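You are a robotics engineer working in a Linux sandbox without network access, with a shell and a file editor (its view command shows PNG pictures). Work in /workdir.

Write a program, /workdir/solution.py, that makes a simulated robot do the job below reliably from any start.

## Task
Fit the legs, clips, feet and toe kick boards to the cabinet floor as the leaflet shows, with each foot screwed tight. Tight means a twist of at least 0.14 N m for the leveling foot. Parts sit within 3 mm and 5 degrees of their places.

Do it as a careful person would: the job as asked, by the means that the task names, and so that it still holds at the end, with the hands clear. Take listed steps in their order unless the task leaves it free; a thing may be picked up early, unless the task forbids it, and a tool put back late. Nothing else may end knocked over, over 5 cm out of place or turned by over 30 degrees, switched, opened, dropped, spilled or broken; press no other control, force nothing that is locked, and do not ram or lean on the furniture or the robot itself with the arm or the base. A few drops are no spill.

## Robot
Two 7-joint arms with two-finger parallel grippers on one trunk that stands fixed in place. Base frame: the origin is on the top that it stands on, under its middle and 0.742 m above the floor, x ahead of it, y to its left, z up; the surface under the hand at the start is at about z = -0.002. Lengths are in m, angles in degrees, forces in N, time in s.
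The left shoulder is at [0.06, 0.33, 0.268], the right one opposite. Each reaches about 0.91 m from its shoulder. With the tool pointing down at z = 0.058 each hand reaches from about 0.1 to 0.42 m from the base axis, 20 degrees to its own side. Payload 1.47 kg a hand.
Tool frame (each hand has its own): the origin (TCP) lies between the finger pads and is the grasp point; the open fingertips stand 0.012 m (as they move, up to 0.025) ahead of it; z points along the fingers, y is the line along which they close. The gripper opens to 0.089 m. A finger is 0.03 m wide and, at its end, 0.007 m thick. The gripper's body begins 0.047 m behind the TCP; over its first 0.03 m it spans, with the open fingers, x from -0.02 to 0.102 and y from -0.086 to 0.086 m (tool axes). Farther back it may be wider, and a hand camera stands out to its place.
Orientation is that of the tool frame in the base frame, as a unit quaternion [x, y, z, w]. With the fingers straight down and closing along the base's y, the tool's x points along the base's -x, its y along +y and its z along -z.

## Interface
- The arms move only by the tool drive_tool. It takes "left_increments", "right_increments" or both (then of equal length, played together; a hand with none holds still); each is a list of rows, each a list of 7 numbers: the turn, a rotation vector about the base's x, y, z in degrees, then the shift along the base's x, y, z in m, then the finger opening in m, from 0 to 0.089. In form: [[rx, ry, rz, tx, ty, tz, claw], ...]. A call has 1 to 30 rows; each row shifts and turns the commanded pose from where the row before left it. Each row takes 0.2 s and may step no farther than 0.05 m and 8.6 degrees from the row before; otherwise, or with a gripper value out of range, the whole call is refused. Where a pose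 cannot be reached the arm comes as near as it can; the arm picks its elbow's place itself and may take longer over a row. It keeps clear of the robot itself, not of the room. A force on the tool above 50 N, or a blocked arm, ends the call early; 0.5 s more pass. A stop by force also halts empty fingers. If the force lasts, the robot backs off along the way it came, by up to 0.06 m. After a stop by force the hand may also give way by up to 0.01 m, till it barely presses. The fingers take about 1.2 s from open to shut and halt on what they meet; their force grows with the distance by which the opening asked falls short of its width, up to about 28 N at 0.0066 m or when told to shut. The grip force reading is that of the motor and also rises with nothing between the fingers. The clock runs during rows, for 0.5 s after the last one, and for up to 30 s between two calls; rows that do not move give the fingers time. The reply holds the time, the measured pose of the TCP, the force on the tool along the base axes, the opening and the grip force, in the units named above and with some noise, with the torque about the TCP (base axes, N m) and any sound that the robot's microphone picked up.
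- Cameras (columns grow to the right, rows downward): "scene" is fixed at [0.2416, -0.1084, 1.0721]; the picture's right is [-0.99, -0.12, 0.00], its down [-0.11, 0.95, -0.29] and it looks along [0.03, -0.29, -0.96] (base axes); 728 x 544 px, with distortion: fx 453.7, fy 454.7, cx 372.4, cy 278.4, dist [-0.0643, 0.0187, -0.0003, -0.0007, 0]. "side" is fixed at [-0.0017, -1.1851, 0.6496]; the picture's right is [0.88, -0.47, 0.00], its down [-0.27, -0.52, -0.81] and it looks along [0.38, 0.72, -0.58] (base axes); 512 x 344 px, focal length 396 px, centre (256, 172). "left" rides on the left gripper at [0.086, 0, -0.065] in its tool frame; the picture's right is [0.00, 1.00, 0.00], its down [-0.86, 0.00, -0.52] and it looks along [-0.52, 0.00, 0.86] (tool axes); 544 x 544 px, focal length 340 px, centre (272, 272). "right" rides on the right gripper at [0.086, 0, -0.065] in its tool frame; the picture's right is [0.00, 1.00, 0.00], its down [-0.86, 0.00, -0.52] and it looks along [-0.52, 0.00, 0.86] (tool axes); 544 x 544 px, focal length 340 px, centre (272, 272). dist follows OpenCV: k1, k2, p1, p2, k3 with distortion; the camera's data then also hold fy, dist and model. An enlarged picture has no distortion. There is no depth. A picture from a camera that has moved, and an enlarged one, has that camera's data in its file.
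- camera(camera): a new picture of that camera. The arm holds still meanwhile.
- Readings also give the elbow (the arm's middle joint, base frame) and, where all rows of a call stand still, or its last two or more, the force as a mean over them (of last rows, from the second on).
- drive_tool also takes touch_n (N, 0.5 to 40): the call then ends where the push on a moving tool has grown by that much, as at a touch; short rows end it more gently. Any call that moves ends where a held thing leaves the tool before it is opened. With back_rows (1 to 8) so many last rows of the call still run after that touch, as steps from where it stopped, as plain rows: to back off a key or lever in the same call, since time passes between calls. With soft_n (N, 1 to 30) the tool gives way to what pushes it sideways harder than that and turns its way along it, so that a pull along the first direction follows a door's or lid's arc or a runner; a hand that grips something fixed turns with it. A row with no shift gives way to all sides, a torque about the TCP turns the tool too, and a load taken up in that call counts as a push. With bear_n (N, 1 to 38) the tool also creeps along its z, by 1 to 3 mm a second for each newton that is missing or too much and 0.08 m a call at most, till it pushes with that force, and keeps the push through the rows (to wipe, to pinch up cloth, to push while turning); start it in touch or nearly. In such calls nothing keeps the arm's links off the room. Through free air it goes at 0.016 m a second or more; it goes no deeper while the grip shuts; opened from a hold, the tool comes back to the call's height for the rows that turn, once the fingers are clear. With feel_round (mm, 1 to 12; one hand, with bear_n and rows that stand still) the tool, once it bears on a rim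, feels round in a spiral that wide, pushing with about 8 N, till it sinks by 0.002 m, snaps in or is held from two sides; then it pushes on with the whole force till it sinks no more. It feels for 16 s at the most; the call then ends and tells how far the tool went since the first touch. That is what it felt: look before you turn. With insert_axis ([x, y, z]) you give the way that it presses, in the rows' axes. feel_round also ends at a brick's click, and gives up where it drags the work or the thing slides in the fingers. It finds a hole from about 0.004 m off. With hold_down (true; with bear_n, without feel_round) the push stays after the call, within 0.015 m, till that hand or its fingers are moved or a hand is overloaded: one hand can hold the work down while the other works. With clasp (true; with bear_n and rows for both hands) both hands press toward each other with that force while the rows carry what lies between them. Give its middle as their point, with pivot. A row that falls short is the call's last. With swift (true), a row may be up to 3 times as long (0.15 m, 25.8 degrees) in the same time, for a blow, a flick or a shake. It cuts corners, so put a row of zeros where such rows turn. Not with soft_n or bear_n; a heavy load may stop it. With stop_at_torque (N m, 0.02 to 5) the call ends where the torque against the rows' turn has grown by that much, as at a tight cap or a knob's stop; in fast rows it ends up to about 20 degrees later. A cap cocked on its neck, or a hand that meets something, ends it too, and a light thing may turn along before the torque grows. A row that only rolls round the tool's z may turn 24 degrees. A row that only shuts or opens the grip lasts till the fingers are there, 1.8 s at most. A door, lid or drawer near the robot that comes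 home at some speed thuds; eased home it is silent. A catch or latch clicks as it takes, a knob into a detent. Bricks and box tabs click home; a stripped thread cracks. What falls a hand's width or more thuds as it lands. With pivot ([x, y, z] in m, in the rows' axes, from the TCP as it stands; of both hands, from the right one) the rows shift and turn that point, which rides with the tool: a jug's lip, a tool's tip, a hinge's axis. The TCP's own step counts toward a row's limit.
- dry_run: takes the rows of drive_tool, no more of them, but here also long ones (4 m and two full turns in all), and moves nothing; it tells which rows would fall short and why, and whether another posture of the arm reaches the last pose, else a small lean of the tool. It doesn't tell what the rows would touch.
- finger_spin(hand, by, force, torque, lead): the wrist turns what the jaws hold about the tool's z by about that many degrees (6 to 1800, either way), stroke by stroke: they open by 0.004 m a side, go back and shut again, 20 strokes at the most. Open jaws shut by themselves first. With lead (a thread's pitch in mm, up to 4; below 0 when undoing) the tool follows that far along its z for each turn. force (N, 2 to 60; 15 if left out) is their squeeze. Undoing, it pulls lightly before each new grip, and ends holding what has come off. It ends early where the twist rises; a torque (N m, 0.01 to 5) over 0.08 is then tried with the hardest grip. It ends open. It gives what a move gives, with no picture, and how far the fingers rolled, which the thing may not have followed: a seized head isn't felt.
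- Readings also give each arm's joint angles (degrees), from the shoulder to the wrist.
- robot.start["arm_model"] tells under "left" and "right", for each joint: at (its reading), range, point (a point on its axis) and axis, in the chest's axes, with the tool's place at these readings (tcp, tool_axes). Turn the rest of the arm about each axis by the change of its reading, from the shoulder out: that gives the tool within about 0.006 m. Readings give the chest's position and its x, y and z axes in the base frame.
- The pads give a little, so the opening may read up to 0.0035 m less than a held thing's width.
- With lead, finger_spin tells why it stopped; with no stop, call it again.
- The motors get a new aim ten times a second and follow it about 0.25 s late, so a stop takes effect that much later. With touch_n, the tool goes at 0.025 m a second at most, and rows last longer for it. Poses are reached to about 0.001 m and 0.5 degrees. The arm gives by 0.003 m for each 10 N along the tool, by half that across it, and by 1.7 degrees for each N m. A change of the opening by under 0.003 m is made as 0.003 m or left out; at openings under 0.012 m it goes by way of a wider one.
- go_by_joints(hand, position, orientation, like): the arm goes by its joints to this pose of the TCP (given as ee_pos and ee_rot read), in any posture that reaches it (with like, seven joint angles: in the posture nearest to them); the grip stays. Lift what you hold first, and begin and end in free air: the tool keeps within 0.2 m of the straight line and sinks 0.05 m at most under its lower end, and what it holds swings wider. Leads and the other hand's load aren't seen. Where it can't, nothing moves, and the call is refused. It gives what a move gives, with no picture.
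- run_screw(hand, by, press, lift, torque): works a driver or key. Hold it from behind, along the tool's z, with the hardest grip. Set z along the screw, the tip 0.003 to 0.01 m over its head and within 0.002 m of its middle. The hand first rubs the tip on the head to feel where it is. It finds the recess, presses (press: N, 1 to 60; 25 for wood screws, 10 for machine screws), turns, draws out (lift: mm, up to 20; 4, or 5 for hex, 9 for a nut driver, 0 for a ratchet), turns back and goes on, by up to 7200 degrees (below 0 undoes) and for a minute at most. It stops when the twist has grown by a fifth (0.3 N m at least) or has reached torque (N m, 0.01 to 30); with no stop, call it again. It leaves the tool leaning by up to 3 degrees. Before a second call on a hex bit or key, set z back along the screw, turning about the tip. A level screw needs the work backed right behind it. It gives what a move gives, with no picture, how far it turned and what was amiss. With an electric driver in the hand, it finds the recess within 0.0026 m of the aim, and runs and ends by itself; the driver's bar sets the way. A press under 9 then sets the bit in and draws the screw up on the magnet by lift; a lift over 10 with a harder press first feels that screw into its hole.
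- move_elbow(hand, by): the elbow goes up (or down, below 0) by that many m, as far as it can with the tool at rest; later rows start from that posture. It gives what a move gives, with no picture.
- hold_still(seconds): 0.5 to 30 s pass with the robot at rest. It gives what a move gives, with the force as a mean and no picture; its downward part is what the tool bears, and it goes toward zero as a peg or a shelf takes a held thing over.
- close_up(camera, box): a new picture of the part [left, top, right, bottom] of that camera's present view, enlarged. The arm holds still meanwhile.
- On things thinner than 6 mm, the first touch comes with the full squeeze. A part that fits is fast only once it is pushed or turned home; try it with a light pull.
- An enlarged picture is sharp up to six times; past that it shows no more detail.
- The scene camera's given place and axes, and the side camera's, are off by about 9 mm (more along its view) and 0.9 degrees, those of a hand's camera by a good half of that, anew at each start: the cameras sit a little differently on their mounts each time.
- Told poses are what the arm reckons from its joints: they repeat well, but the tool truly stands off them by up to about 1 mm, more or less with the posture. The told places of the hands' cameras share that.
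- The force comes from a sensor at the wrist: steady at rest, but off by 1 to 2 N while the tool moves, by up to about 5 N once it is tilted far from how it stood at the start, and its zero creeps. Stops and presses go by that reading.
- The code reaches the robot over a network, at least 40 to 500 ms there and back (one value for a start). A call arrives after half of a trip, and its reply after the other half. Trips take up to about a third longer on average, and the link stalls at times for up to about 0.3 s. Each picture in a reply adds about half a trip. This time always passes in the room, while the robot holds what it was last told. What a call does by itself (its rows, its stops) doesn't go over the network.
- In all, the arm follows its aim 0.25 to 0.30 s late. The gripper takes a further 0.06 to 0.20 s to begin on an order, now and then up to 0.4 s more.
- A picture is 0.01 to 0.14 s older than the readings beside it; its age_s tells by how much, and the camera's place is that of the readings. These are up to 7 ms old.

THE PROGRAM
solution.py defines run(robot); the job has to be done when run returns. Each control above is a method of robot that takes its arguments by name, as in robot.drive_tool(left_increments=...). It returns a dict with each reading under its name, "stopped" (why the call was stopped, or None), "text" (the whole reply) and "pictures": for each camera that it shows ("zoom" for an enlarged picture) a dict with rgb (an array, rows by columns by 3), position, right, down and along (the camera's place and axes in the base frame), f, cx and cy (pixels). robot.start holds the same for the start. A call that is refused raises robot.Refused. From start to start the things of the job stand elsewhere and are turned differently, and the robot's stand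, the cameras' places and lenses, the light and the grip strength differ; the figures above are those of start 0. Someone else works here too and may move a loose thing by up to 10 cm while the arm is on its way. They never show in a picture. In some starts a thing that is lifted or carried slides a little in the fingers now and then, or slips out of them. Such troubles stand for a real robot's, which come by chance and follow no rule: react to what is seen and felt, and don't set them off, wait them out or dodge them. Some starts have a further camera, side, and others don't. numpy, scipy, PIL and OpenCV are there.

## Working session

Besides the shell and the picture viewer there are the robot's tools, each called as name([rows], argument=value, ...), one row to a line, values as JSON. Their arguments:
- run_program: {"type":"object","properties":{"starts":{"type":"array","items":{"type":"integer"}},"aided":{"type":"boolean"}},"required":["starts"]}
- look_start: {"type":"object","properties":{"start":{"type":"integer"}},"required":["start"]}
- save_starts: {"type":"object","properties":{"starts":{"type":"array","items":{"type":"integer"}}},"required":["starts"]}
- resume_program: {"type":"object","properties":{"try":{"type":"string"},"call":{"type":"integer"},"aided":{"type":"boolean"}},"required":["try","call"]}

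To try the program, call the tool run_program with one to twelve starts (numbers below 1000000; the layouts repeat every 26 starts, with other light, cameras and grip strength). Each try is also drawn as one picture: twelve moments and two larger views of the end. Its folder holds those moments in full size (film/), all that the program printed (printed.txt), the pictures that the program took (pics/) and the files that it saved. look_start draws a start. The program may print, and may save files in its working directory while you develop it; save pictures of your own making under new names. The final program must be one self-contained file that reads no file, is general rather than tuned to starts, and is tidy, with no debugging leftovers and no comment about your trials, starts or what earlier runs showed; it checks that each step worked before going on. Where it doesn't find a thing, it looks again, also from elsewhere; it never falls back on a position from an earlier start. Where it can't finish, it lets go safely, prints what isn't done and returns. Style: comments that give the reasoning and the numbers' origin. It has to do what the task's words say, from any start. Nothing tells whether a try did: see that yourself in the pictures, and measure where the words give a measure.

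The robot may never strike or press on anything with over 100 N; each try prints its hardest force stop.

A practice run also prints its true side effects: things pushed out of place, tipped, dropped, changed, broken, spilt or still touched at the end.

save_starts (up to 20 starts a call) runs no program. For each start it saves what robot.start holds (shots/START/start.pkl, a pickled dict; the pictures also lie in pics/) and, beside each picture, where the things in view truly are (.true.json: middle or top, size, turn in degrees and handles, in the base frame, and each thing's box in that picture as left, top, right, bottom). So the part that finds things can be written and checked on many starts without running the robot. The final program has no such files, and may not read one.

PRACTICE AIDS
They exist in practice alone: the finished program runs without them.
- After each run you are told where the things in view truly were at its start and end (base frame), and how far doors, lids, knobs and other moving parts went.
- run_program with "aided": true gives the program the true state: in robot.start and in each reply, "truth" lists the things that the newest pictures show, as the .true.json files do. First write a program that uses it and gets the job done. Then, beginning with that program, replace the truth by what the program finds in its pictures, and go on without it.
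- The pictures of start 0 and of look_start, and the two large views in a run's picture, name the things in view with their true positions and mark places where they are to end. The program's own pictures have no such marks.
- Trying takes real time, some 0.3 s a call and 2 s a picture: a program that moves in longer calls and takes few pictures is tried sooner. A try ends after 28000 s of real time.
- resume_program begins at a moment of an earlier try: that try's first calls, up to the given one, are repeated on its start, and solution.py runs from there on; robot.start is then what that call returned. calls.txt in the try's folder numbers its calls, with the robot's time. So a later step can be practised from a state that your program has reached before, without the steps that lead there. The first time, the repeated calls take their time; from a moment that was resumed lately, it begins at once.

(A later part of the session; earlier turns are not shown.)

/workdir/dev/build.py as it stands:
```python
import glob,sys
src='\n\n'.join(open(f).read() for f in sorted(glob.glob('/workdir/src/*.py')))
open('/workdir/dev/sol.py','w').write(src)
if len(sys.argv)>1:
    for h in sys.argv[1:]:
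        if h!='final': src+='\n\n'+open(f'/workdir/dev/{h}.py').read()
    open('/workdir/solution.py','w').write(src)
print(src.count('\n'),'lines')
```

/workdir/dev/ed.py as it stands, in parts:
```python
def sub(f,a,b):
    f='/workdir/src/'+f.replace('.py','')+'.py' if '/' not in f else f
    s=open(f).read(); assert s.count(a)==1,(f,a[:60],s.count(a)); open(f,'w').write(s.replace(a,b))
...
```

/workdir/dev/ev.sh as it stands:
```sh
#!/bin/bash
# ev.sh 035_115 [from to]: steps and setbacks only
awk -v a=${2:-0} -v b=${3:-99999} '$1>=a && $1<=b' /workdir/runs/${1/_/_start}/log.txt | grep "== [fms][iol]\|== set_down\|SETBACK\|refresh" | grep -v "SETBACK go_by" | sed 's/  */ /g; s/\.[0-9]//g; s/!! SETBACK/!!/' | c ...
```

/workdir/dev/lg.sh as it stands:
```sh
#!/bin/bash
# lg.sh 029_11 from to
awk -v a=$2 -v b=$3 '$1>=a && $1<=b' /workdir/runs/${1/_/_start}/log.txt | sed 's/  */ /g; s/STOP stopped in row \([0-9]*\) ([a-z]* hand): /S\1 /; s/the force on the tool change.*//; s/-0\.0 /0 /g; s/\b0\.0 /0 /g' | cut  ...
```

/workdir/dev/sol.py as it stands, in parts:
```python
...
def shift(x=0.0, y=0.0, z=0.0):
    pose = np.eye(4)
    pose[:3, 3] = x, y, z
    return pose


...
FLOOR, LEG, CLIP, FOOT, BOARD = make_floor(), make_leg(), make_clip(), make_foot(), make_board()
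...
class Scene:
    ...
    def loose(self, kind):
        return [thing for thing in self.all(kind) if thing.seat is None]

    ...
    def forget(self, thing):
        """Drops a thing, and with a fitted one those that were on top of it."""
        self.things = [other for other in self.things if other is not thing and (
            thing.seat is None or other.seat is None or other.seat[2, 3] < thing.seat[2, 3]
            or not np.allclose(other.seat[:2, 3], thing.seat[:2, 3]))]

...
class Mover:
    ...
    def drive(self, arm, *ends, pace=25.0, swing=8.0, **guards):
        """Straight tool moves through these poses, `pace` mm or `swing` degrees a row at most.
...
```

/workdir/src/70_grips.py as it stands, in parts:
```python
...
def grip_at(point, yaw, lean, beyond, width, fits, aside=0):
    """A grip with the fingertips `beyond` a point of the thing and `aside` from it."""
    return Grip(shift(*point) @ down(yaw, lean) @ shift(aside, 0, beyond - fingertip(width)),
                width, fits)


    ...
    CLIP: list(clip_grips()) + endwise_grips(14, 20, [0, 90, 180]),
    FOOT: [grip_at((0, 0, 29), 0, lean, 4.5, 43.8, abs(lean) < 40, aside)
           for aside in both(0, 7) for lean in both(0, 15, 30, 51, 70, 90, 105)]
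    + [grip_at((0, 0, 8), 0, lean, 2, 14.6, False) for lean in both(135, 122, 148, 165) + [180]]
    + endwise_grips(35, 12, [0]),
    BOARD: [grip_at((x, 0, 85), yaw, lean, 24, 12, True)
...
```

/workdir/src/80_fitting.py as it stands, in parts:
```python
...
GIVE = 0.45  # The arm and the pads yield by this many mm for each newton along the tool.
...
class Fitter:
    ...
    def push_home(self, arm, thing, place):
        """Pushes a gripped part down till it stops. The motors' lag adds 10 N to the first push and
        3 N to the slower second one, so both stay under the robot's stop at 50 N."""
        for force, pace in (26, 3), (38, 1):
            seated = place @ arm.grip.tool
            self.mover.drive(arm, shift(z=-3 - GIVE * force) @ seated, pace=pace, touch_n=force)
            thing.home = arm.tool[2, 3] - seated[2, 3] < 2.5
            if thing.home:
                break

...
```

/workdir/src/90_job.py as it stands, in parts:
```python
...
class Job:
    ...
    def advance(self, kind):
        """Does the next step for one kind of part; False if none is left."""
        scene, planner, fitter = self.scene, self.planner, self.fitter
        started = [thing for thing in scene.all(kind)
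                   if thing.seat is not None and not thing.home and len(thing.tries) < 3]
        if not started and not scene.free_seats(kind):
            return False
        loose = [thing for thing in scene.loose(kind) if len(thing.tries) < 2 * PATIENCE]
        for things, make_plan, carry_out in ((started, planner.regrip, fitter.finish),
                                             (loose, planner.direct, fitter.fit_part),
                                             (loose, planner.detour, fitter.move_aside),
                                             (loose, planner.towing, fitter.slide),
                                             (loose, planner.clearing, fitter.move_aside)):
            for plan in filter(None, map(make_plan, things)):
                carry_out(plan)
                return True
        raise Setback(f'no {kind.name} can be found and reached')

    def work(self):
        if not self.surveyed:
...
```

```bash
cd /workdir && cat dev/ed.py && cat > /tmp/e.py <<'E'
from ed import *
sub('src/80_fitting.py','''        """Pushes a gripped part down till it stops. The motors' lag adds 10 N to the first push and
        3 N to the slower second one, so both stay under the robot's stop at 50 N."""
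        for force, pace in (26, 3), (38, 1):
            seated = place @ arm.grip.tool
            self.mover.drive(arm, shift(z=-3 - GIVE * force) @ seated, pace=pace, touch_n=force)
''','''        """Pushes a gripped part down till it stops. The motors' lag adds up to 20 N to the first
        push and 7 N to the slower second one, so both stay under the robot's stop at 50 N."""
        for force, pace in (26, 3), (40, 1):
            seated = place @ arm.grip.tool
            self.mover.drive(arm, shift(z=-3 - GIVE * force) @ seated, pace=pace,
                             touch_n=float(np.clip(force - arm.force[2], 1, 40)))
''')
sub('src/70_grips.py','''    FOOT: [grip_at((0, 0, 29), 0, lean, 4.5, 43.8, abs(lean) < 40, aside)
           for aside in both(0, 7) for lean in both(0, 15, 30, 51, 70, 90, 105)]
''','''    FOOT: [grip_at((0, 0, 29), 0, lean, 4.5, 43.8, abs(lean) < 40, aside)
           for aside in both(0, 7) for lean in both(0, 15, 30, 51, 70, 90, 105)]
    + [grip_at((0, 0, 29), 0, 0, 1, 43.8, True)]
''')
sub('src/90_job.py','''                carry_out(plan)
                return True
        raise''','''                carry_out(plan)
                return True
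        for thing in scene.loose(kind):  # They may not lie as thought, so they are sought afresh.
            scene.forget(thing)
        raise''')
E
PYTHONPATH=dev python3 /tmp/e.py && python3 dev/build.py h_log
```

```text
def sub(f,a,b):
    f='/workdir/src/'+f.replace('.py','')+'.py' if '/' not in f else f
    s=open(f).read(); assert s.count(a)==1,(f,a[:60],s.count(a)); open(f,'w').write(s.replace(a,b))
def between(f,a,b,new):
    "replace from the start of a up to (not including) b; b None = end"
    f='/workdir/src/'+f.replace('.py','')+'.py' if '/' not in f else f
    s=open(f).read(); assert s.count(a)==1,(f,a[:60],s.count(a)); i=s.index(a); j=len(s) if b is None else s.index(b,i+1)
    open(f,'w').write(s[:i]+new+s[j:])
2169 lines
```

run_program(starts=[208,212,213,216,218,221,223,224,228,230], aided=true)

```text
start 208: the program ran to its end; ended at 1332 s after 618 calls; force stops 0; side effects: none; picture: runs/038_start208/film.png
truly, at the start (base frame, m): cabinet floor middle [0.269, -0.288, 0.01], turned -90.0 degrees; cabinet leg middle [0.034, -0.153, 0.033], turned 29.0 degrees; toe kick clip middle [0.312, -0.776, -0.002], turned -104.0 degrees; cabinet leg middle [0.263, -0.021, 0.033], turned -90.0 degrees; toe kick clip middle [0.093, -0.479, -0.002], turned 143.0 degrees; cabinet leg middle [0.245, 0.066, 0.033], turned 16.0 degrees; toe kick clip middle [0.207, -0.742, -0.002], turned -30.0 degrees; cabinet leg middle [0.105, -0.042, 0.033], turned 37.0 degrees; toe kick clip middle [0.403, -0.736, -0.002], turned -35.0 degrees; toe kick board middle [0.276, -0.106, 0.041], turned -176.0 degrees; toe kick board middle [0.287, -0.481, 0.041], turned 3.0 degrees; leveling foot middle [0.146, -0.561, 0.012], turned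 -153.0 degrees; leveling foot middle [0.053, -0.614, 0.008], turned 11.0 degrees; leveling foot middle [0.182, -0.66, 0.008], turned -85.0 degrees; leveling foot middle [0.315, -0.671, 0.008], turned -25.0 degrees; leaflet middle [0.537, -0.083, 0.123], turned 91.0 degrees
truly, at the end (base frame, m): cabinet floor middle [0.311, -0.278, 0.01], turned -90.0 degrees; cabinet leg middle [0.259, -0.368, 0.054], turned -92.0 degrees; toe kick clip middle [0.249, -0.188, 0.037], turned -91.0 degrees; cabinet leg middle [0.363, -0.368, 0.054], turned -90.0 degrees; toe kick clip middle [0.374, -0.188, 0.037], turned 89.0 degrees; toe kick clip middle [0.249, -0.368, 0.037], turned -92.0 degrees; cabinet leg middle [0.364, -0.188, 0.054], turned 179.0 degrees; toe kick clip middle [0.374, -0.368, 0.037], turned 90.0 degrees; toe kick board middle [0.217, -0.279, 0.054], turned -90.0 degrees; toe kick board middle [0.405, -0.278, 0.054], turned 90.0 degrees; leveling foot middle [0.364, -0.188, 0.094], turned 97.0 degrees; leveling foot middle [0.363, -0.368, 0.094], turned -173.0 degrees; leveling foot middle [0.26, -0.188, 0.094], turned -165.0 degrees; leveling foot middle [0.259, -0.368, 0.094], turned -33.0 degrees; foot holder middle [0.263, -0.585, 0.004], turned -87.0 degrees
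All parts are fitted.

start 212: the program ran to its end; ended at 1528 s after 690 calls; force stops 0; side effects: none; picture: runs/038_start212/film.png
truly, at the start (base frame, m): cabinet floor middle [0.311, -0.362, 0.018], turned -93.0 degrees; cabinet leg middle [0.397, -0.117, 0.041], turned 71.0 degrees; toe kick clip middle [0.148, -0.754, 0.006], turned 5.0 degrees; cabinet leg middle [0.265, -0.087, 0.041], turned -167.0 degrees; toe kick clip middle [0.318, -0.787, 0.006], turned 88.0 degrees; cabinet leg middle [0.384, -0.054, 0.041], turned -4.0 degrees; toe kick clip middle [0.232, -0.784, 0.006], turned -58.0 degrees; cabinet leg middle [0.438, -0.204, 0.041], turned 159.0 degrees; toe kick clip middle [0.389, -0.849, 0.006], turned -3.0 degrees; toe kick board middle [0.164, -0.058, 0.044], turned 72.0 degrees; toe kick board middle [0.312, -0.547, 0.049], turned -15.0 degrees; leveling foot middle [0.036, -0.434, 0.016], turned 124.0 degrees; leveling foot middle [0.081, -0.603, 0.016], turned 93.0 degrees; leveling foot middle [0.323, -0.69, 0.013], turned 29.0 degrees; leveling foot middle [0.068, -0.747, 0.016], turned -57.0 degrees; leaflet middle [0.578, -0.186, 0.131], turned 87.0 degrees
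truly, at the end (base frame, m): cabinet floor middle [0.304, -0.367, 0.018], turned -92.0 degrees; cabinet leg middle [0.352, -0.459, 0.062], turned 88.0 degrees; toe kick clip middle [0.237, -0.454, 0.045], turned -94.0 degrees; cabinet leg middle [0.256, -0.275, 0.062], turned -93.0 degrees; toe kick clip middle [0.245, -0.275, 0.045], turned -93.0 degrees; cabinet leg middle [0.248, -0.455, 0.062], turned -4.0 degrees; toe kick clip middle [0.363, -0.46, 0.045], turned 88.0 degrees; cabinet leg middle [0.36, -0.279, 0.062], turned 178.0 degrees; toe kick clip middle [0.37, -0.28, 0.045], turned 88.0 degrees; toe kick board middle [0.209, -0.364, 0.062], turned -93.0 degrees; toe kick board middle [0.398, -0.37, 0.062], turned 88.0 degrees; leveling foot middle [0.256, -0.275, 0.101], turned -168.0 degrees; leveling foot middle [0.248, -0.455, 0.101], turned 86.0 degrees; leveling foot middle [0.36, -0.279, 0.101], turned -41.0 degrees; leveling foot middle [0.352, -0.459, 0.101], turned 116.0 degrees; foot holder middle [0.304, -0.648, 0.012], turned -96.0 degrees
All parts are fitted.

start 213: the program ran to its end; ended at 1222 s after 568 calls; force stops 0; side effects: none; picture: runs/038_start213/film.png
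truly, at the start (base frame, m): cabinet floor middle [0.348, -0.359, 0.012], turned -85.0 degrees; cabinet leg middle [0.415, -0.079, 0.035], turned -79.0 degrees; toe kick clip middle [0.194, -0.788, 0.0], turned -110.0 degrees; cabinet leg middle [0.216, 0.037, 0.035], turned 48.0 degrees; toe kick clip middle [0.086, -0.717, 0.0], turned -174.0 degrees; cabinet leg middle [0.139, -0.219, 0.035], turned 20.0 degrees; toe kick clip middle [0.13, -0.498, 0.0], turned -178.0 degrees; cabinet leg middle [0.359, -0.042, 0.035], turned 42.0 degrees; toe kick clip middle [0.448, -0.788, 0.0], turned 26.0 degrees; toe kick board middle [0.194, -0.066, 0.038], turned 1.0 degrees; toe kick board middle [0.34, -0.55, 0.043], turned 11.0 degrees; leveling foot middle [0.277, -0.742, 0.01], turned 106.0 degrees; leveling foot middle [0.343, -0.737, 0.01], turned -84.0 degrees; leveling foot middle [0.397, -0.66, 0.015], turned -89.0 degrees; leveling foot middle [0.469, -0.658, 0.015], turned -89.0 degrees; board stand middle [0.333, -0.144, 0.001], turned 2.0 degrees
truly, at the end (base frame, m): cabinet floor middle [0.349, -0.359, 0.012], turned -85.0 degrees; cabinet leg middle [0.289, -0.274, 0.056], turned 5.0 degrees; toe kick clip middle [0.42, -0.442, 0.039], turned 96.0 degrees; cabinet leg middle [0.392, -0.264, 0.056], turned 96.0 degrees; toe kick clip middle [0.403, -0.263, 0.039], turned 96.0 degrees; cabinet leg middle [0.306, -0.453, 0.056], turned -175.0 degrees; toe kick clip middle [0.296, -0.454, 0.039], turned -84.0 degrees; cabinet leg middle [0.409, -0.443, 0.056], turned 96.0 degrees; toe kick clip middle [0.279, -0.275, 0.039], turned -85.0 degrees; toe kick board middle [0.255, -0.367, 0.056], turned -84.0 degrees; toe kick board middle [0.441,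 -0.349, 0.056], turned 95.0 degrees; leveling foot middle [0.289, -0.274, 0.095], turned 61.0 degrees; leveling foot middle [0.306, -0.453, 0.095], turned -114.0 degrees; leveling foot middle [0.409, -0.443, 0.095], turned 104.0 degrees; leveling foot middle [0.392, -0.264, 0.095], turned -79.0 degrees
All parts are fitted.

start 216: the program ran to its end; ended at 1264 s after 579 calls; force stops 0; side effects: none; picture: runs/038_start216/film.png
truly, at the start (base frame, m): cabinet floor middle [0.336, -0.209, 0.018], turned -77.0 degrees; cabinet leg middle [0.102, -0.195, 0.041], turned -139.0 degrees; toe kick clip middle [0.117, -0.588, 0.005], turned 6.0 degrees; cabinet leg middle [0.085, -0.007, 0.041], turned -82.0 degrees; toe kick clip middle [0.357, -0.6, 0.005], turned 0.0 degrees; cabinet leg middle [0.325, 0.111, 0.041], turned 130.0 degrees; toe kick clip middle [0.213, -0.682, 0.005], turned -40.0 degrees; cabinet leg middle [0.148, 0.103, 0.041], turned -162.0 degrees; toe kick clip middle [0.434, -0.631, 0.005], turned -139.0 degrees; toe kick board middle [0.295, -0.03, 0.048], turned -178.0 degrees; toe kick board middle [0.357, -0.417, 0.048], turned 14.0 degrees; leveling foot middle [0.127, -0.426, 0.016], turned -169.0 degrees; leveling foot middle [0.168, -0.284, 0.016], turned -91.0 degrees; leveling foot middle [0.29, -0.594, 0.016], turned -161.0 degrees; leveling foot middle [0.479, -0.481, 0.021], turned -84.0 degrees; leaflet middle [0.566, 0.032, 0.131], turned 96.0 degrees
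truly, at the end (base frame, m): cabinet floor middle [0.336, -0.208, 0.018], turned -77.0 degrees; cabinet leg middle [0.367, -0.109, 0.062], turned 13.0 degrees; toe kick clip middle [0.255, -0.135, 0.044], turned -78.0 degrees; cabinet leg middle [0.265, -0.132, 0.062], turned 12.0 degrees; toe kick clip middle [0.296, -0.31, 0.044], turned -78.0 degrees; cabinet leg middle [0.408, -0.285, 0.062], turned -167.0 degrees; toe kick clip middle [0.418, -0.282, 0.044], turned 103.0 degrees; cabinet leg middle [0.306, -0.308, 0.062], turned -79.0 degrees; toe kick clip middle [0.377, -0.107, 0.045], turned 103.0 degrees; toe kick board middle [0.428, -0.188, 0.061], turned 103.0 degrees; toe kick board middle [0.245, -0.23, 0.061], turned -77.0 degrees; leveling foot middle [0.408, -0.285, 0.101], turned -97.0 degrees; leveling foot middle [0.306, -0.308, 0.101], turned -98.0 degrees; leveling foot middle [0.265, -0.132, 0.101], turned 25.0 degrees; leveling foot middle [0.367, -0.109, 0.101], turned -154.0 degrees
All parts are fitted.

start 218: the program ran to its end; ended at 1307 s after 641 calls; force stops 0; side effects: none; picture: runs/038_start218/film.png
truly, at the start (base frame, m): cabinet floor middle [0.286, -0.208, 0.018], turned 86.0 degrees; cabinet leg middle [0.116, -0.167, 0.041], turned 54.0 degrees; toe kick clip middle [0.159, -0.547, 0.006], turned -89.0 degrees; cabinet leg middle [0.386, 0.096, 0.041], turned 121.0 degrees; toe kick clip middle [0.097, -0.438, 0.006], turned 37.0 degrees; cabinet leg middle [0.449, 0.05, 0.041], turned 26.0 degrees; toe kick clip middle [0.318, -0.664, 0.006], turned -38.0 degrees; cabinet leg middle [0.275, 0.167, 0.041], turned 28.0 degrees; toe kick clip middle [0.355, -0.583, 0.006], turned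 93.0 degrees; toe kick board middle [0.215, 0.003, 0.049], turned 175.0 degrees; toe kick board middle [0.309, -0.408, 0.049], turned -11.0 degrees; leveling foot middle [-0.001, -0.528, 0.016], turned 89.0 degrees; leveling foot middle [0.248, -0.595, 0.016], turned 8.0 degrees; leveling foot middle [0.186, -0.672, 0.016], turned 147.0 degrees; leveling foot middle [0.398, -0.498, 0.021], turned -93.0 degrees; leaflet middle [0.586, -0.024, 0.131], turned 85.0 degrees
truly, at the end (base frame, m): cabinet floor middle [0.288, -0.208, 0.018], turned 86.0 degrees; cabinet leg middle [0.23, -0.294, 0.062], turned -5.0 degrees; toe kick clip middle [0.219, -0.293, 0.045], turned -95.0 degrees; cabinet leg middle [0.334, -0.301, 0.062], turned 86.0 degrees; toe kick clip middle [0.232, -0.113, 0.045], turned -94.0 degrees; cabinet leg middle [0.243, -0.114, 0.062], turned -4.0 degrees; toe kick clip middle [0.344, -0.302, 0.045], turned 86.0 degrees; cabinet leg middle [0.347, -0.122, 0.062], turned 86.0 degrees; toe kick clip middle [0.357, -0.123, 0.045], turned 86.0 degrees; toe kick board middle [0.383, -0.214, 0.062], turned 86.0 degrees; toe kick board middle [0.194, -0.202, 0.062], turned -94.0 degrees; leveling foot middle [0.243, -0.114, 0.101], turned 84.0 degrees; leveling foot middle [0.347, -0.122, 0.101], turned 88.0 degrees; leveling foot middle [0.334, -0.301, 0.101], turned -45.0 degrees; leveling foot middle [0.23, -0.294, 0.101], turned 46.0 degrees
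All parts are fitted.

start 221: the program ran to its end; ended at 1294 s after 618 calls; force stops 0; side effects: none; picture: runs/038_start221/film.png
truly, at the start (base frame, m): cabinet floor middle [0.359, -0.171, 0.017], turned -84.0 degrees; cabinet leg middle [0.298, 0.096, 0.04], turned -12.0 degrees; toe kick clip middle [0.226, -0.676, 0.004], turned -22.0 degrees; cabinet leg middle [0.433, 0.06, 0.04], turned 44.0 degrees; toe kick clip middle [0.1, -0.568, 0.004], turned 86.0 degrees; cabinet leg middle [0.308, 0.158, 0.04], turned -43.0 degrees; toe kick clip middle [0.398, -0.569, 0.004], turned -87.0 degrees; cabinet leg middle [0.411, 0.119, 0.04], turned -125.0 degrees; toe kick clip middle [0.492, -0.585, 0.004], turned 15.0 degrees; toe kick board middle [0.093, 0.142, 0.042], turned -180.0 degrees; toe kick board middle [0.304, -0.388, 0.047], turned 8.0 degrees; leveling foot middle [0.494, -0.665, 0.015], turned -104.0 degrees; leveling foot middle [0.263, -0.45, 0.019], turned -169.0 degrees; leveling foot middle [0.291, -0.6, 0.015], turned 16.0 degrees; leveling foot middle [0.173, -0.499, 0.012], turned -5.0 degrees; leaflet middle [0.575, 0.026, 0.13], turned 97.0 degrees
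truly, at the end (base frame, m): cabinet floor middle [0.361, -0.17, 0.017], turned -84.0 degrees; cabinet leg middle [0.318, -0.265, 0.061], turned 4.0 degrees; toe kick clip middle [0.432, -0.253, 0.044], turned 96.0 degrees; cabinet leg middle [0.404, -0.075, 0.061], turned 5.0 degrees; toe kick clip middle [0.307, -0.265, 0.044], turned -86.0 degrees; cabinet leg middle [0.422, -0.255, 0.061], turned 6.0 degrees; toe kick clip middle [0.414, -0.074, 0.044], turned 95.0 degrees; cabinet leg middle [0.3, -0.086, 0.061], turned 94.0 degrees; toe kick clip middle [0.29, -0.086, 0.044], turned -86.0 degrees; toe kick board middle [0.455, -0.161, 0.06], turned 96.0 degrees; toe kick board middle [0.268, -0.179, 0.06], turned -84.0 degrees; leveling foot middle [0.404, -0.075, 0.1], turned -56.0 degrees; leveling foot middle [0.3, -0.086, 0.1], turned -162.0 degrees; leveling foot middle [0.422, -0.255, 0.1], turned -180.0 degrees; leveling foot middle [0.318, -0.265, 0.1], turned -86.0 degrees
All parts are fitted.

start 223: the program ran to its end; ended at 1561 s after 691 calls; force stops 0; side effects: none; picture: runs/038_start223/film.png
truly, at the start (base frame, m): cabinet floor middle [0.288, -0.338, 0.01], turned -8.0 degrees; cabinet leg middle [0.07, -0.164, 0.033], turned -49.0 degrees; toe kick clip middle [0.116, -0.702, -0.002], turned -34.0 degrees; cabinet leg middle [0.32, -0.04, 0.033], turned 83.0 degrees; toe kick clip middle [0.37, -0.841, -0.002], turned -22.0 degrees; cabinet leg middle [0.313, 0.083, 0.033], turned 94.0 degrees; toe kick clip middle [0.395, -0.753, -0.002], turned 2.0 degrees; cabinet leg middle [0.374, -0.072, 0.033], turned -170.0 degrees; toe kick clip middle [0.058, -0.781, -0.002], turned -107.0 degrees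; toe kick board middle [0.243, -0.046, 0.036], turned 84.0 degrees; toe kick board middle [0.233, -0.503, 0.036], turned 173.0 degrees; leveling foot middle [0.01, -0.529, 0.008], turned -167.0 degrees; leveling foot middle [0.256, -0.822, 0.008], turned 48.0 degrees; leveling foot middle [0.336, -0.643, 0.013], turned -90.0 degrees; leveling foot middle [0.408, -0.643, 0.013], turned -90.0 degrees; board stand middle [0.332, -0.154, -0.001], turned -4.0 degrees
truly, at the end (base frame, m): cabinet floor middle [0.313, -0.345, 0.01], turned -8.0 degrees; cabinet leg middle [0.217, -0.385, 0.054], turned 172.0 degrees; toe kick clip middle [0.41, -0.296, 0.037], turned 174.0 degrees; cabinet leg middle [0.409, -0.306, 0.054], turned -96.0 degrees; toe kick clip middle [0.232, -0.271, 0.037], turned 174.0 degrees; cabinet leg middle [0.395, -0.409, 0.054], turned -98.0 degrees; toe kick clip middle [0.215, -0.396, 0.037], turned -8.0 degrees; cabinet leg middle [0.23, -0.282, 0.054], turned -7.0 degrees; toe kick clip middle [0.393, -0.42, 0.037], turned -8.0 degrees; toe kick board middle [0.3, -0.439, 0.054], turned -7.0 degrees; toe kick board middle [0.323, -0.252, 0.054], turned 172.0 degrees; leveling foot middle [0.395, -0.409, 0.094], turned 0.0 degrees; leveling foot middle [0.217, -0.385, 0.094], turned 34.0 degrees; leveling foot middle [0.409, -0.306, 0.094], turned -90.0 degrees; leveling foot middle [0.23, -0.282, 0.094], turned 90.0 degrees
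All parts are fitted.

start 224: the program ran to its end; ended at 1402 s after 656 calls; force stops 0; side effects: none; picture: runs/038_start224/film.png
truly, at the start (base frame, m): cabinet floor middle [0.298, -0.001, 0.014], turned -93.0 degrees; cabinet leg middle [0.27, 0.265, 0.037], turned -164.0 degrees; toe kick clip middle [0.093, -0.423, 0.002], turned -84.0 degrees; cabinet leg middle [0.279, 0.41, 0.037], turned 17.0 degrees; toe kick clip middle [0.24, -0.346, 0.002], turned 91.0 degrees; cabinet leg middle [0.126, 0.25, 0.037], turned 102.0 degrees; toe kick clip middle [0.231, -0.44, 0.002], turned 159.0 degrees; cabinet leg middle [0.373, 0.295, 0.037], turned 25.0 degrees; toe kick clip middle [0.351, -0.373, 0.002], turned 34.0 degrees; toe kick board middle [0.331, 0.184, 0.045], turned -178.0 degrees; toe kick board middle [0.094, 0.044, 0.04], turned -93.0 degrees; leveling foot middle [0.081, -0.227, 0.012], turned 115.0 degrees; leveling foot middle [0.388, -0.458, 0.012], turned -8.0 degrees; leveling foot middle [0.33, -0.283, 0.017], turned -96.0 degrees; leveling foot middle [0.402, -0.29, 0.017], turned -96.0 degrees; leaflet middle [0.549, -0.279, 0.127], turned -93.0 degrees
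truly, at the end (base frame, m): cabinet floor middle [0.299, -0.001, 0.014], turned -93.0 degrees; cabinet leg middle [0.252, 0.092, 0.058], turned 175.0 degrees; toe kick clip middle [0.242, 0.093, 0.041], turned -94.0 degrees; cabinet leg middle [0.346, -0.093, 0.058], turned 85.0 degrees; toe kick clip middle [0.232, -0.087, 0.041], turned -94.0 degrees; cabinet leg middle [0.242, -0.088, 0.058], turned -4.0 degrees; toe kick clip middle [0.356, -0.094, 0.041], turned 85.0 degrees; cabinet leg middle [0.356, 0.086, 0.058], turned -5.0 degrees; toe kick clip middle [0.366, 0.086, 0.041], turned 85.0 degrees; toe kick board middle [0.205, 0.005, 0.058], turned -93.0 degrees; toe kick board middle [0.408, -0.019, 0.058], turned -93.0 degrees; leveling foot middle [0.356, 0.086, 0.097], turned 150.0 degrees; leveling foot middle [0.252, 0.092, 0.097], turned -92.0 degrees; leveling foot middle [0.346, -0.093, 0.097], turned 178.0 degrees; leveling foot middle [0.242, -0.088, 0.097], turned -178.0 degrees
All parts are fitted.

start 228: the program ran to its end; ended at 1309 s after 625 calls; force stops 0; side effects: none; picture: runs/038_start228/film.png
truly, at the start (base frame, m): cabinet floor middle [0.33, -0.058, 0.018], turned -91.0 degrees; cabinet leg middle [0.124, 0.198, 0.041], turned 84.0 degrees; toe kick clip middle [0.147, -0.451, 0.006], turned -128.0 degrees; cabinet leg middle [0.165, 0.135, 0.041], turned -150.0 degrees; toe kick clip middle [0.244, -0.433, 0.006], turned 16.0 degrees; cabinet leg middle [0.41, 0.327, 0.041], turned 92.0 degrees; toe kick clip middle [0.087, -0.076, 0.006], turned -99.0 degrees; cabinet leg middle [0.288, 0.372, 0.041], turned 174.0 degrees; toe kick clip middle [0.399, -0.501, 0.006], turned 20.0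 degrees; toe kick board middle [0.3, 0.196, 0.049], turned 175.0 degrees; toe kick board middle [0.255, -0.239, 0.049], turned -7.0 degrees; leveling foot middle [0.018, -0.222, 0.016], turned 19.0 degrees; leveling foot middle [0.231, -0.526, 0.016], turned 122.0 degrees; leveling foot middle [0.346, -0.416, 0.016], turned 158.0 degrees; leveling foot middle [0.337, -0.294, 0.021], turned 2.0 degrees; leaflet middle [0.555, -0.316, 0.131], turned -91.0 degrees
truly, at the end (base frame, m): cabinet floor middle [0.331, -0.057, 0.018], turned -91.0 degrees; cabinet leg middle [0.277, -0.146, 0.062], turned 90.0 degrees; toe kick clip middle [0.392, -0.147, 0.045], turned 89.0 degrees; cabinet leg middle [0.382, -0.147, 0.062], turned -1.0 degrees; toe kick clip middle [0.27, 0.034, 0.045], turned -90.0 degrees; cabinet leg middle [0.28, 0.034, 0.062], turned 0.0 degrees; toe kick clip middle [0.394, 0.033, 0.045], turned 88.0 degrees; cabinet leg middle [0.384, 0.033, 0.062], turned -92.0 degrees; toe kick clip middle [0.267, -0.146, 0.045], turned -90.0 degrees; toe kick board middle [0.237, -0.057, 0.062], turned -91.0 degrees; toe kick board middle [0.426, -0.057, 0.062], turned 89.0 degrees; leveling foot middle [0.277, -0.146, 0.102], turned 88.0 degrees; leveling foot middle [0.382, -0.147, 0.102], turned -64.0 degrees; leveling foot middle [0.384, 0.033, 0.102], turned -103.0 degrees; leveling foot middle [0.28, 0.034, 0.102], turned 161.0 degrees; short brown tile middle [0.201, 0.613, 0.004], turned -94.0 degrees
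All parts are fitted.

start 230: the program ran to its end; ended at 1335 s after 610 calls; force stops 0; side effects: none; picture: runs/038_start230/film.png
truly, at the start (base frame, m): cabinet floor middle [0.274, -0.116, 0.013], turned -165.0 degrees; cabinet leg middle [0.254, 0.224, 0.036], turned -99.0 degrees; toe kick clip middle [0.113, -0.468, 0.001], turned -147.0 degrees; cabinet leg middle [0.454, 0.018, 0.036], turned -40.0 degrees; toe kick clip middle [0.353, -0.49, 0.001], turned 43.0 degrees; cabinet leg middle [0.322, 0.21, 0.036], turned 116.0 degrees; toe kick clip middle [0.371, -0.591, 0.001], turned -67.0 degrees; cabinet leg middle [0.072, -0.083, 0.036], turned 82.0 degrees; toe kick clip middle [0.26, -0.498, 0.001], turned 22.0 degrees; toe kick board middle [0.321, 0.088, 0.044], turned -173.0 degrees; toe kick board middle [0.368, -0.291, 0.044], turned 0.0 degrees; leveling foot middle [0.184, -0.405, 0.011], turned 168.0 degrees; leveling foot middle [0.286, -0.585, 0.011], turned 24.0 degrees; leveling foot middle [0.476, -0.492, 0.011], turned -34.0 degrees; leveling foot middle [0.476, -0.372, 0.016], turned -80.0 degrees; leaflet middle [0.583, 0.098, 0.126], turned 95.0 degrees
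truly, at the end (base frame, m): cabinet floor middle [0.276, -0.115, 0.013], turned -166.0 degrees; cabinet leg middle [0.377, -0.143, 0.057], turned -77.0 degrees; toe kick clip middle [0.379, -0.153, 0.04], turned 13.0 degrees; cabinet leg middle [0.176, -0.088, 0.057], turned -166.0 degrees; toe kick clip middle [0.348, -0.033, 0.04], turned -166.0 degrees; cabinet leg middle [0.35, -0.043, 0.057], turned 104.0 degrees; toe kick clip middle [0.205, -0.198, 0.041], turned 13.0 degrees; cabinet leg middle [0.202, -0.188, 0.057], turned 13.0 degrees; toe kick clip middle [0.173, -0.077, 0.04], turned -166.0 degrees; toe kick board middle [0.251, -0.025, 0.057], turned -165.0 degrees; toe kick board middle [0.298, -0.207, 0.057], turned 14.0 degrees; leveling foot middle [0.377, -0.143, 0.096], turned -95.0 degrees; leveling foot middle [0.35, -0.043, 0.096], turned 123.0 degrees; leveling foot middle [0.176, -0.088, 0.096], turned 32.0 degrees; leveling foot middle [0.202, -0.188, 0.096], turned 153.0 degrees; short brown tile middle [0.181, 0.525, -0.001], turned -88.0 degrees
All parts are fitted.
```

```bash
cd /workdir; grep -n "board" runs/038_start224/log.txt | sed 's/  */ /g' | cut -c1-170; for s in 208 212 213 216 218 221 223 224 228 230; do echo "== $s"; W=110 dev/ev.sh 038_$s | grep "!!"; done
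```

```text
49: 92 147.6 board [84.8 44.3 -5.4|87.5 t0.7]
50: 92 147.6 board [329.6 191.2 -0.4|-177.8 t0.3]
51: 92 147.6 board stand [329.7 190.9 -5.5|2.2 t0.0]
52: 92 147.6 board stand [300.6 -183.1 -5.5|176.2 t0.0]
316: 322 651.8 confirm board stand True m0.72 step 0.0 0.0 -0.0 -0.0 -0.0 -0.1 
592: 572 1243.3 == fit_part right board[84.8 44.3 -5.4|87.5 t0.7] g10 [0.0 -101.3 18.0|0.0 t0.0]
598: 580 1259.4 confirm board False m0.21 step 0.0 0.0 0.0 0.0 0.0 0.0 true-est 15.9 -0.6 0.3 tilt 0
599: 580 1259.4 !! SETBACK a board is not where it was
606: 593 1279.0 confirm board True m0.45 step 1.0 -0.4 -0.0 -0.0 -0.0 -0.2 true-est 14.9 -0.2 0.3 tilt 0
610: 593 1279.0 == fit_part right board[85.8 43.8 -5.4|87.3 t0.7] g10 [0.0 -101.3 18.0|0.0 t0.0]
612: 596 1285.6 confirm board False m0.22 step 0.0 0.0 0.0 0.0 0.0 0.0 true-est 14.9 -0.2 0.3 tilt 0
614: 598 1290.9 confirm board False m0.20 step 0.0 0.0 0.0 0.0 0.0 0.0 true-est 14.9 -0.2 0.3 tilt 0
634: 616 1325.3 confirm board True m0.37 step 0.4 0.1 3.6 0.0 0.0 -0.0 true-est 15.0 -12.7 -3.1 tilt 0
635: 616 1325.3 == fit_part left board[329.6 191.2 -0.4|-177.8 t0.3] g0 [0.0 101.3 18.0|180.0 t0.0]
641: 624 1341.1 confirm board True m0.58 step 0.2 -0.7 -0.0 0.0 0.0 0.1 true-est 0.7 0.8 0.5 tilt 0
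643: 626 1346.4 confirm board True m0.63 step 0.2 0.1 -0.0 0.0 -0.0 0.0 true-est 0.5 0.7 0.5 tilt 0
660: 640 1375.4 confirm board True m0.53 step 0.2 -0.1 0.2 0.0 0.0 0.2 true-est 0.5 0.4 0.3 tilt 0
667: 653 1393.3 confirm board True m0.23 step 0.0 0.0 0.0 0.0 0.0 0.0 true-est 15.6 -13.3 -3.1 tilt 0
668: 653 1393.3 confirm board True m0.60 step -0.2 0.0 0.1 0.0 0.0 -0.0 true-est 0.9 0.5 0.2 tilt 0
669: 653 1393.3 confirm board stand True m0.77 step -0.4 0.4 0.0 0.0 0.0 0.2 true-est 0.8 -0.2 -0.0 tilt 0
670: 653 1393.3 confirm board stand True m0.71 step -0.4 -0.0 0.0 -0.0 0.0 0.0 true-est 29.7 374.1 -0.0 tilt 0
== 208
226 !! a clip is not where it was
== 212
94 !! the hand met something on its way down
362 !! a foot slipped out of the fingers
515 !! the hand has no room at the foot
631 !! it is not clear how the board lies in the fingers
== 213
== 216
== 218
570 !! a board slipped out of the fingers
== 221
== 223
== 224
309 !! a foot is not where it was
580 !! a board is not where it was
== 228
== 230
```

```bash
cd /workdir && W=150 dev/lg.sh 038_224 597 616; cat dev/show.py dev/vt.py; O=1 PX=400 C=4 python3 dev/show.py 038_224:580-616
```

```text
597 r d21(0.2 0 0.3 -100.6) to5 [88.4 68.6 119.5|87.6 t0.7] F 1.2 -1.1 1.3 T-0.03 w27.6 
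598 confirm board False m0.20 step 0 0 0 0 0 0 true-est 14.9 -0.2 0.3 tilt 0
599 r d9(-0.3 -0.4 0.2 -39.3) to5 [88.1 69.0 80.3|87.1 t0.7] F 1.0 -0.9 1.0 T-0.03 w27.6 
600 r d1(0 0 0 0.0) [88.1 69.0 80.3|87.2 t0.6] F 1.1 -0.9 1.1 T0.00 w12.0 
601 r d8(0 0 0 140.0) [87.6 68.6 220.2|87.1 t0.6] F 1.1 -1.2 -1.3 T-0.04 w12.0 
602 r go [400.8 19.4 241.4|87.1 t0.1] F 1.2 -1.1 -1.2 T-0.03 w12.0 
604 hold m0.49 slid 21.5 step 12.2 -0.5 3.8 4.6 true-est 14.6 -12.9 4.0 tilt 0
605 r go [401.6 9.8 243.8|87.0 t4.7] F 1.0 -1.0 -1.4 T-0.05 w12.0 
607 hold m0.39 slid 0.1 step 0 -0.1 0 0 true-est 14.3 -13.0 5.3 tilt 5
607 confirm cabinet floor True m0.74 step -0.5 -0.4 0 0 0 0 true-est 0.4 -0.1 0 tilt 0
608 r d21(-0.1 -0.3 0 -101.1) to5 [401.9 10.4 141.9|87.0 t4.8] F 1.1 -0.9 -1.3 T-0.04 w12.0 
609 hold m0.58 slid 5.2 step 1.5 0 -0.4 -1.8 true-est 14.6 -13.9 5.0 tilt 5
609 confirm cabinet floor True m0.68 step -0.4 -0.6 0 0 0 0.1 true-est 0.8 0.5 0 tilt 0
609 == set_in right [399.4 -6.7 12.5|87.0 t0.0]
610 r d6(0 -1.2 -3.8 -22.0) to5 [400.3 6.9 121.0|87.0 t2.8] F 1.0 -1.1 -1.2 T-0.03 w12.0 
611 r d19(0 0.4 -0.3 -18.1) to8 [400.3 7.0 102.5|86.9 t2.6] F 1.0 -1.0 -0.6 T-0.04 w12.0 
612 r d6(0.1 0.4 -0.4 -16.3) to26.6 [402.5 7.3 97.7|86.9 t2.8] F -3.9 -6.0 21.2 T-0.07 w12.0 
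613 r d3(0 0 0 8.6) [402.2 7.4 97.6|87.0 t2.8] F 1.4 -0.6 5.6 T-0.07 w12.0 
614 r d1(0 0 0 0.0) [401.9 7.2 97.6|87.0 t2.8] F 0.8 -1.1 0.8 T-0.03 w27.6 
615 r d6(0 0 0 146.1) [400.7 6.1 240.6|87.0 t2.9] F 0.9 -1.1 0.9 T-0.04 w27.6 
616 confirm cabinet floor True m0.74 step 0.4 0.1 0 0 0 -0.1 true-est 0.3 0.3 0 tilt 0
616 confirm board True m0.37 step 0.4 0.1 3.6 0 0 0 true-est 15.0 -12.7 -3.1 tilt 0
616 == fit_part left board[329.6 191.2 -0.4|-177.8 t0.3] g0 [0 101.3 18.0|180.0 t0.0]
import sys; sys.path.insert(0,'/workdir/dev')
from vt import *
import os
# show.py run:n1,n2 run:a-b ...  (env O=1 overlay, PX, C)
ims=[]
for a in sys.argv[1:]:
    run,ns=a.split(':'); ns=range(int(ns.split('-')[0]),int(ns.split('-')[1])+1) if '-' in ns else list(map(int,ns.split(',')))
    for n,v in rv(run.replace('_','_start'),ns).items():
        if n in ns:
            v.camera.error=v.rec['error']; im=draw(v,v.S.things if os.environ.get('O') else []); cv2.putText(im,f'{run}:{n}',(10,50),0,1.6,(0,255,255),4); ims.append(im)
if os.path.exists('/workdir/v/a.jpg'): os.remove('/workdir/v/a.jpg')
sheet(ims,min(len(ims),int(os.environ.get('C',3))),int(os.environ.get('PX',450)))
import sys,pickle,time,glob; sys.path.insert(0,'/workdir/dev')
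from sol import *
import sol
np.set_printoptions(precision=2,suppress=True,linewidth=170)
KN={'floor':FLOOR,'leg':LEG,'clip':CLIP,'foot':FOOT,'board':BOARD,'holder':HOLDER,'stand':STAND,'leaflet':LEAFLET}
def tpose(t):
    k=KN.get(t['name'].split()[-1])
    if k is None: return None,None
    T=shift(*1000*np.array(t['centre']))@turn('z',t['yaw']-(90 if k is CLIP else 0))@shift(*-k.middle)
    return k,T
def robot_balls(v):
    B=[]
    for a in (Arm('right',-1),Arm('left',1)):
        c,r=a.shells(a.frames(v['joints'][a.name])); h=hand_balls(v['width'][a.name])
        B+=[np.c_[c[0],r],np.c_[apply(v['tool'][a.name],h[:,:3]),h[:,3]]]
    return np.vstack(B)
def load(n):
    f=glob.glob(f'/workdir/runs/01[01]_start{n}/survey.pkl')[0]; V,t0=pickle.load(open(f,'rb')); cams={}; views=[]; truth={}
    for v in V:
        if v['arm'] not in cams: cams[v['arm']]=Camera(v['pic'],v['tool'][v['arm']])
        w=View(v['pic'],cams[v['arm']],robot_balls(v)); w.rgb=v['pic']['rgb']; w.raw=v; views.append(w)
        for t in v['truth']: truth[t['name'],tuple(np.round(t['centre'],2))]=t
    return views,cams,list(truth.values())
def draw(view,things,blocks=(),sc=2,crop=None,size=None):
    im=cv2.resize(view.rgb[...,::-1].copy(),None,fx=sc,fy=sc,interpolation=cv2.INTER_CUBIC)
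    for t in things:
        P,_=view.outline(t.kind,t.pose,[b for o in things if o is not t for b in o.blocks()]+list(blocks))
        for p in (view.project(P)[0] if len(P) else ()): cv2.circle(im,tuple(int(x*16) for x in (p+.5)*sc-.5),16,(0,0,255),-1,cv2.LINE_AA,4)
    if crop is not None:
        p,d=view.project(np.array(crop)); r=int(size*view.f/d*sc/2)
        im=cv2.getRectSubPix(im,(2*r,2*r),tuple(map(float,p*sc)))
    return im
def sheet(ims,cols,px,name='/workdir/v/a.jpg'):
    ims=[cv2.resize(i,(px,px),interpolation=cv2.INTER_AREA) for i in ims]; ims+=[ims[0]*0]*(-len(ims)%cols)
    cv2.imwrite(name,np.vstack([np.hstack(ims[i:i+cols]) for i in range(0,len(ims),cols)]))
AREA=((-70,-950),(560,560))
KK={k.name:k for k in KN.values()}
def ld(n):
    views,cams,truth=load(n)
    th,err=pickle.load(open(f'/tmp/fit{n}.pkl','rb'))
    for k,c in cams.items(): c.error=err[k]
    [v.mark_robot() for v in views]
    S=Scene(); S.unseen=[]; S.things=[Thing(KK[a],p) for a,p in th]; S.floor=S.things[0]; S.table=S.floor.pose[2,3]
    return views,S,truth
_MC={}
def rv(run,ns=None):
    "views of a logged run: dict n -> View with .rec, .S (scene), .held"
    V=pickle.load(open(glob.glob(f'/workdir/runs/{run}/views.pkl')[0],'rb')); cams={}; out={}
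    for i,r in enumerate(V):
        if ns is not None and r['n'] not in ns and i>3 and r['arm'] in cams and len(cams[r['arm']].mats)>2 : continue
        pic=dict(r['pic'],rgb=cv2.imdecode(r['png'],1))
        if r['arm'] not in cams: cams[r['arm']]=Camera(pic,r['tool'])
        c=cams[r['arm']]; c.error=r['error']
        v=View(pic,c,r['balls']); v.rgb=pic['rgb']; v.rec=r
        S=v.S=Scene(); S.unseen=[]; S.table=r['table']; S.things=[Thing(KK[a],p) for a,p,s in r['things']]; S.floor=S.things[0] if S.things else None
        v.held=None
        if r['held'] is not None: v.held=S.things[r['held']]; v.held.pose=r['tool']@r['hold']
        out[r['n']]=v
    return out
def ldany(n):
    if str(n).isdigit():
        views,S,_=ld(int(n))
    else:
        V=list(rv(n).values()); i=next(i for i,v in enumerate(V) if len(v.S.things)>1); views,S=V[:i],V[i].S
    S.unseen=[box(600,800,0,275,740,860)]
    return views,S
```

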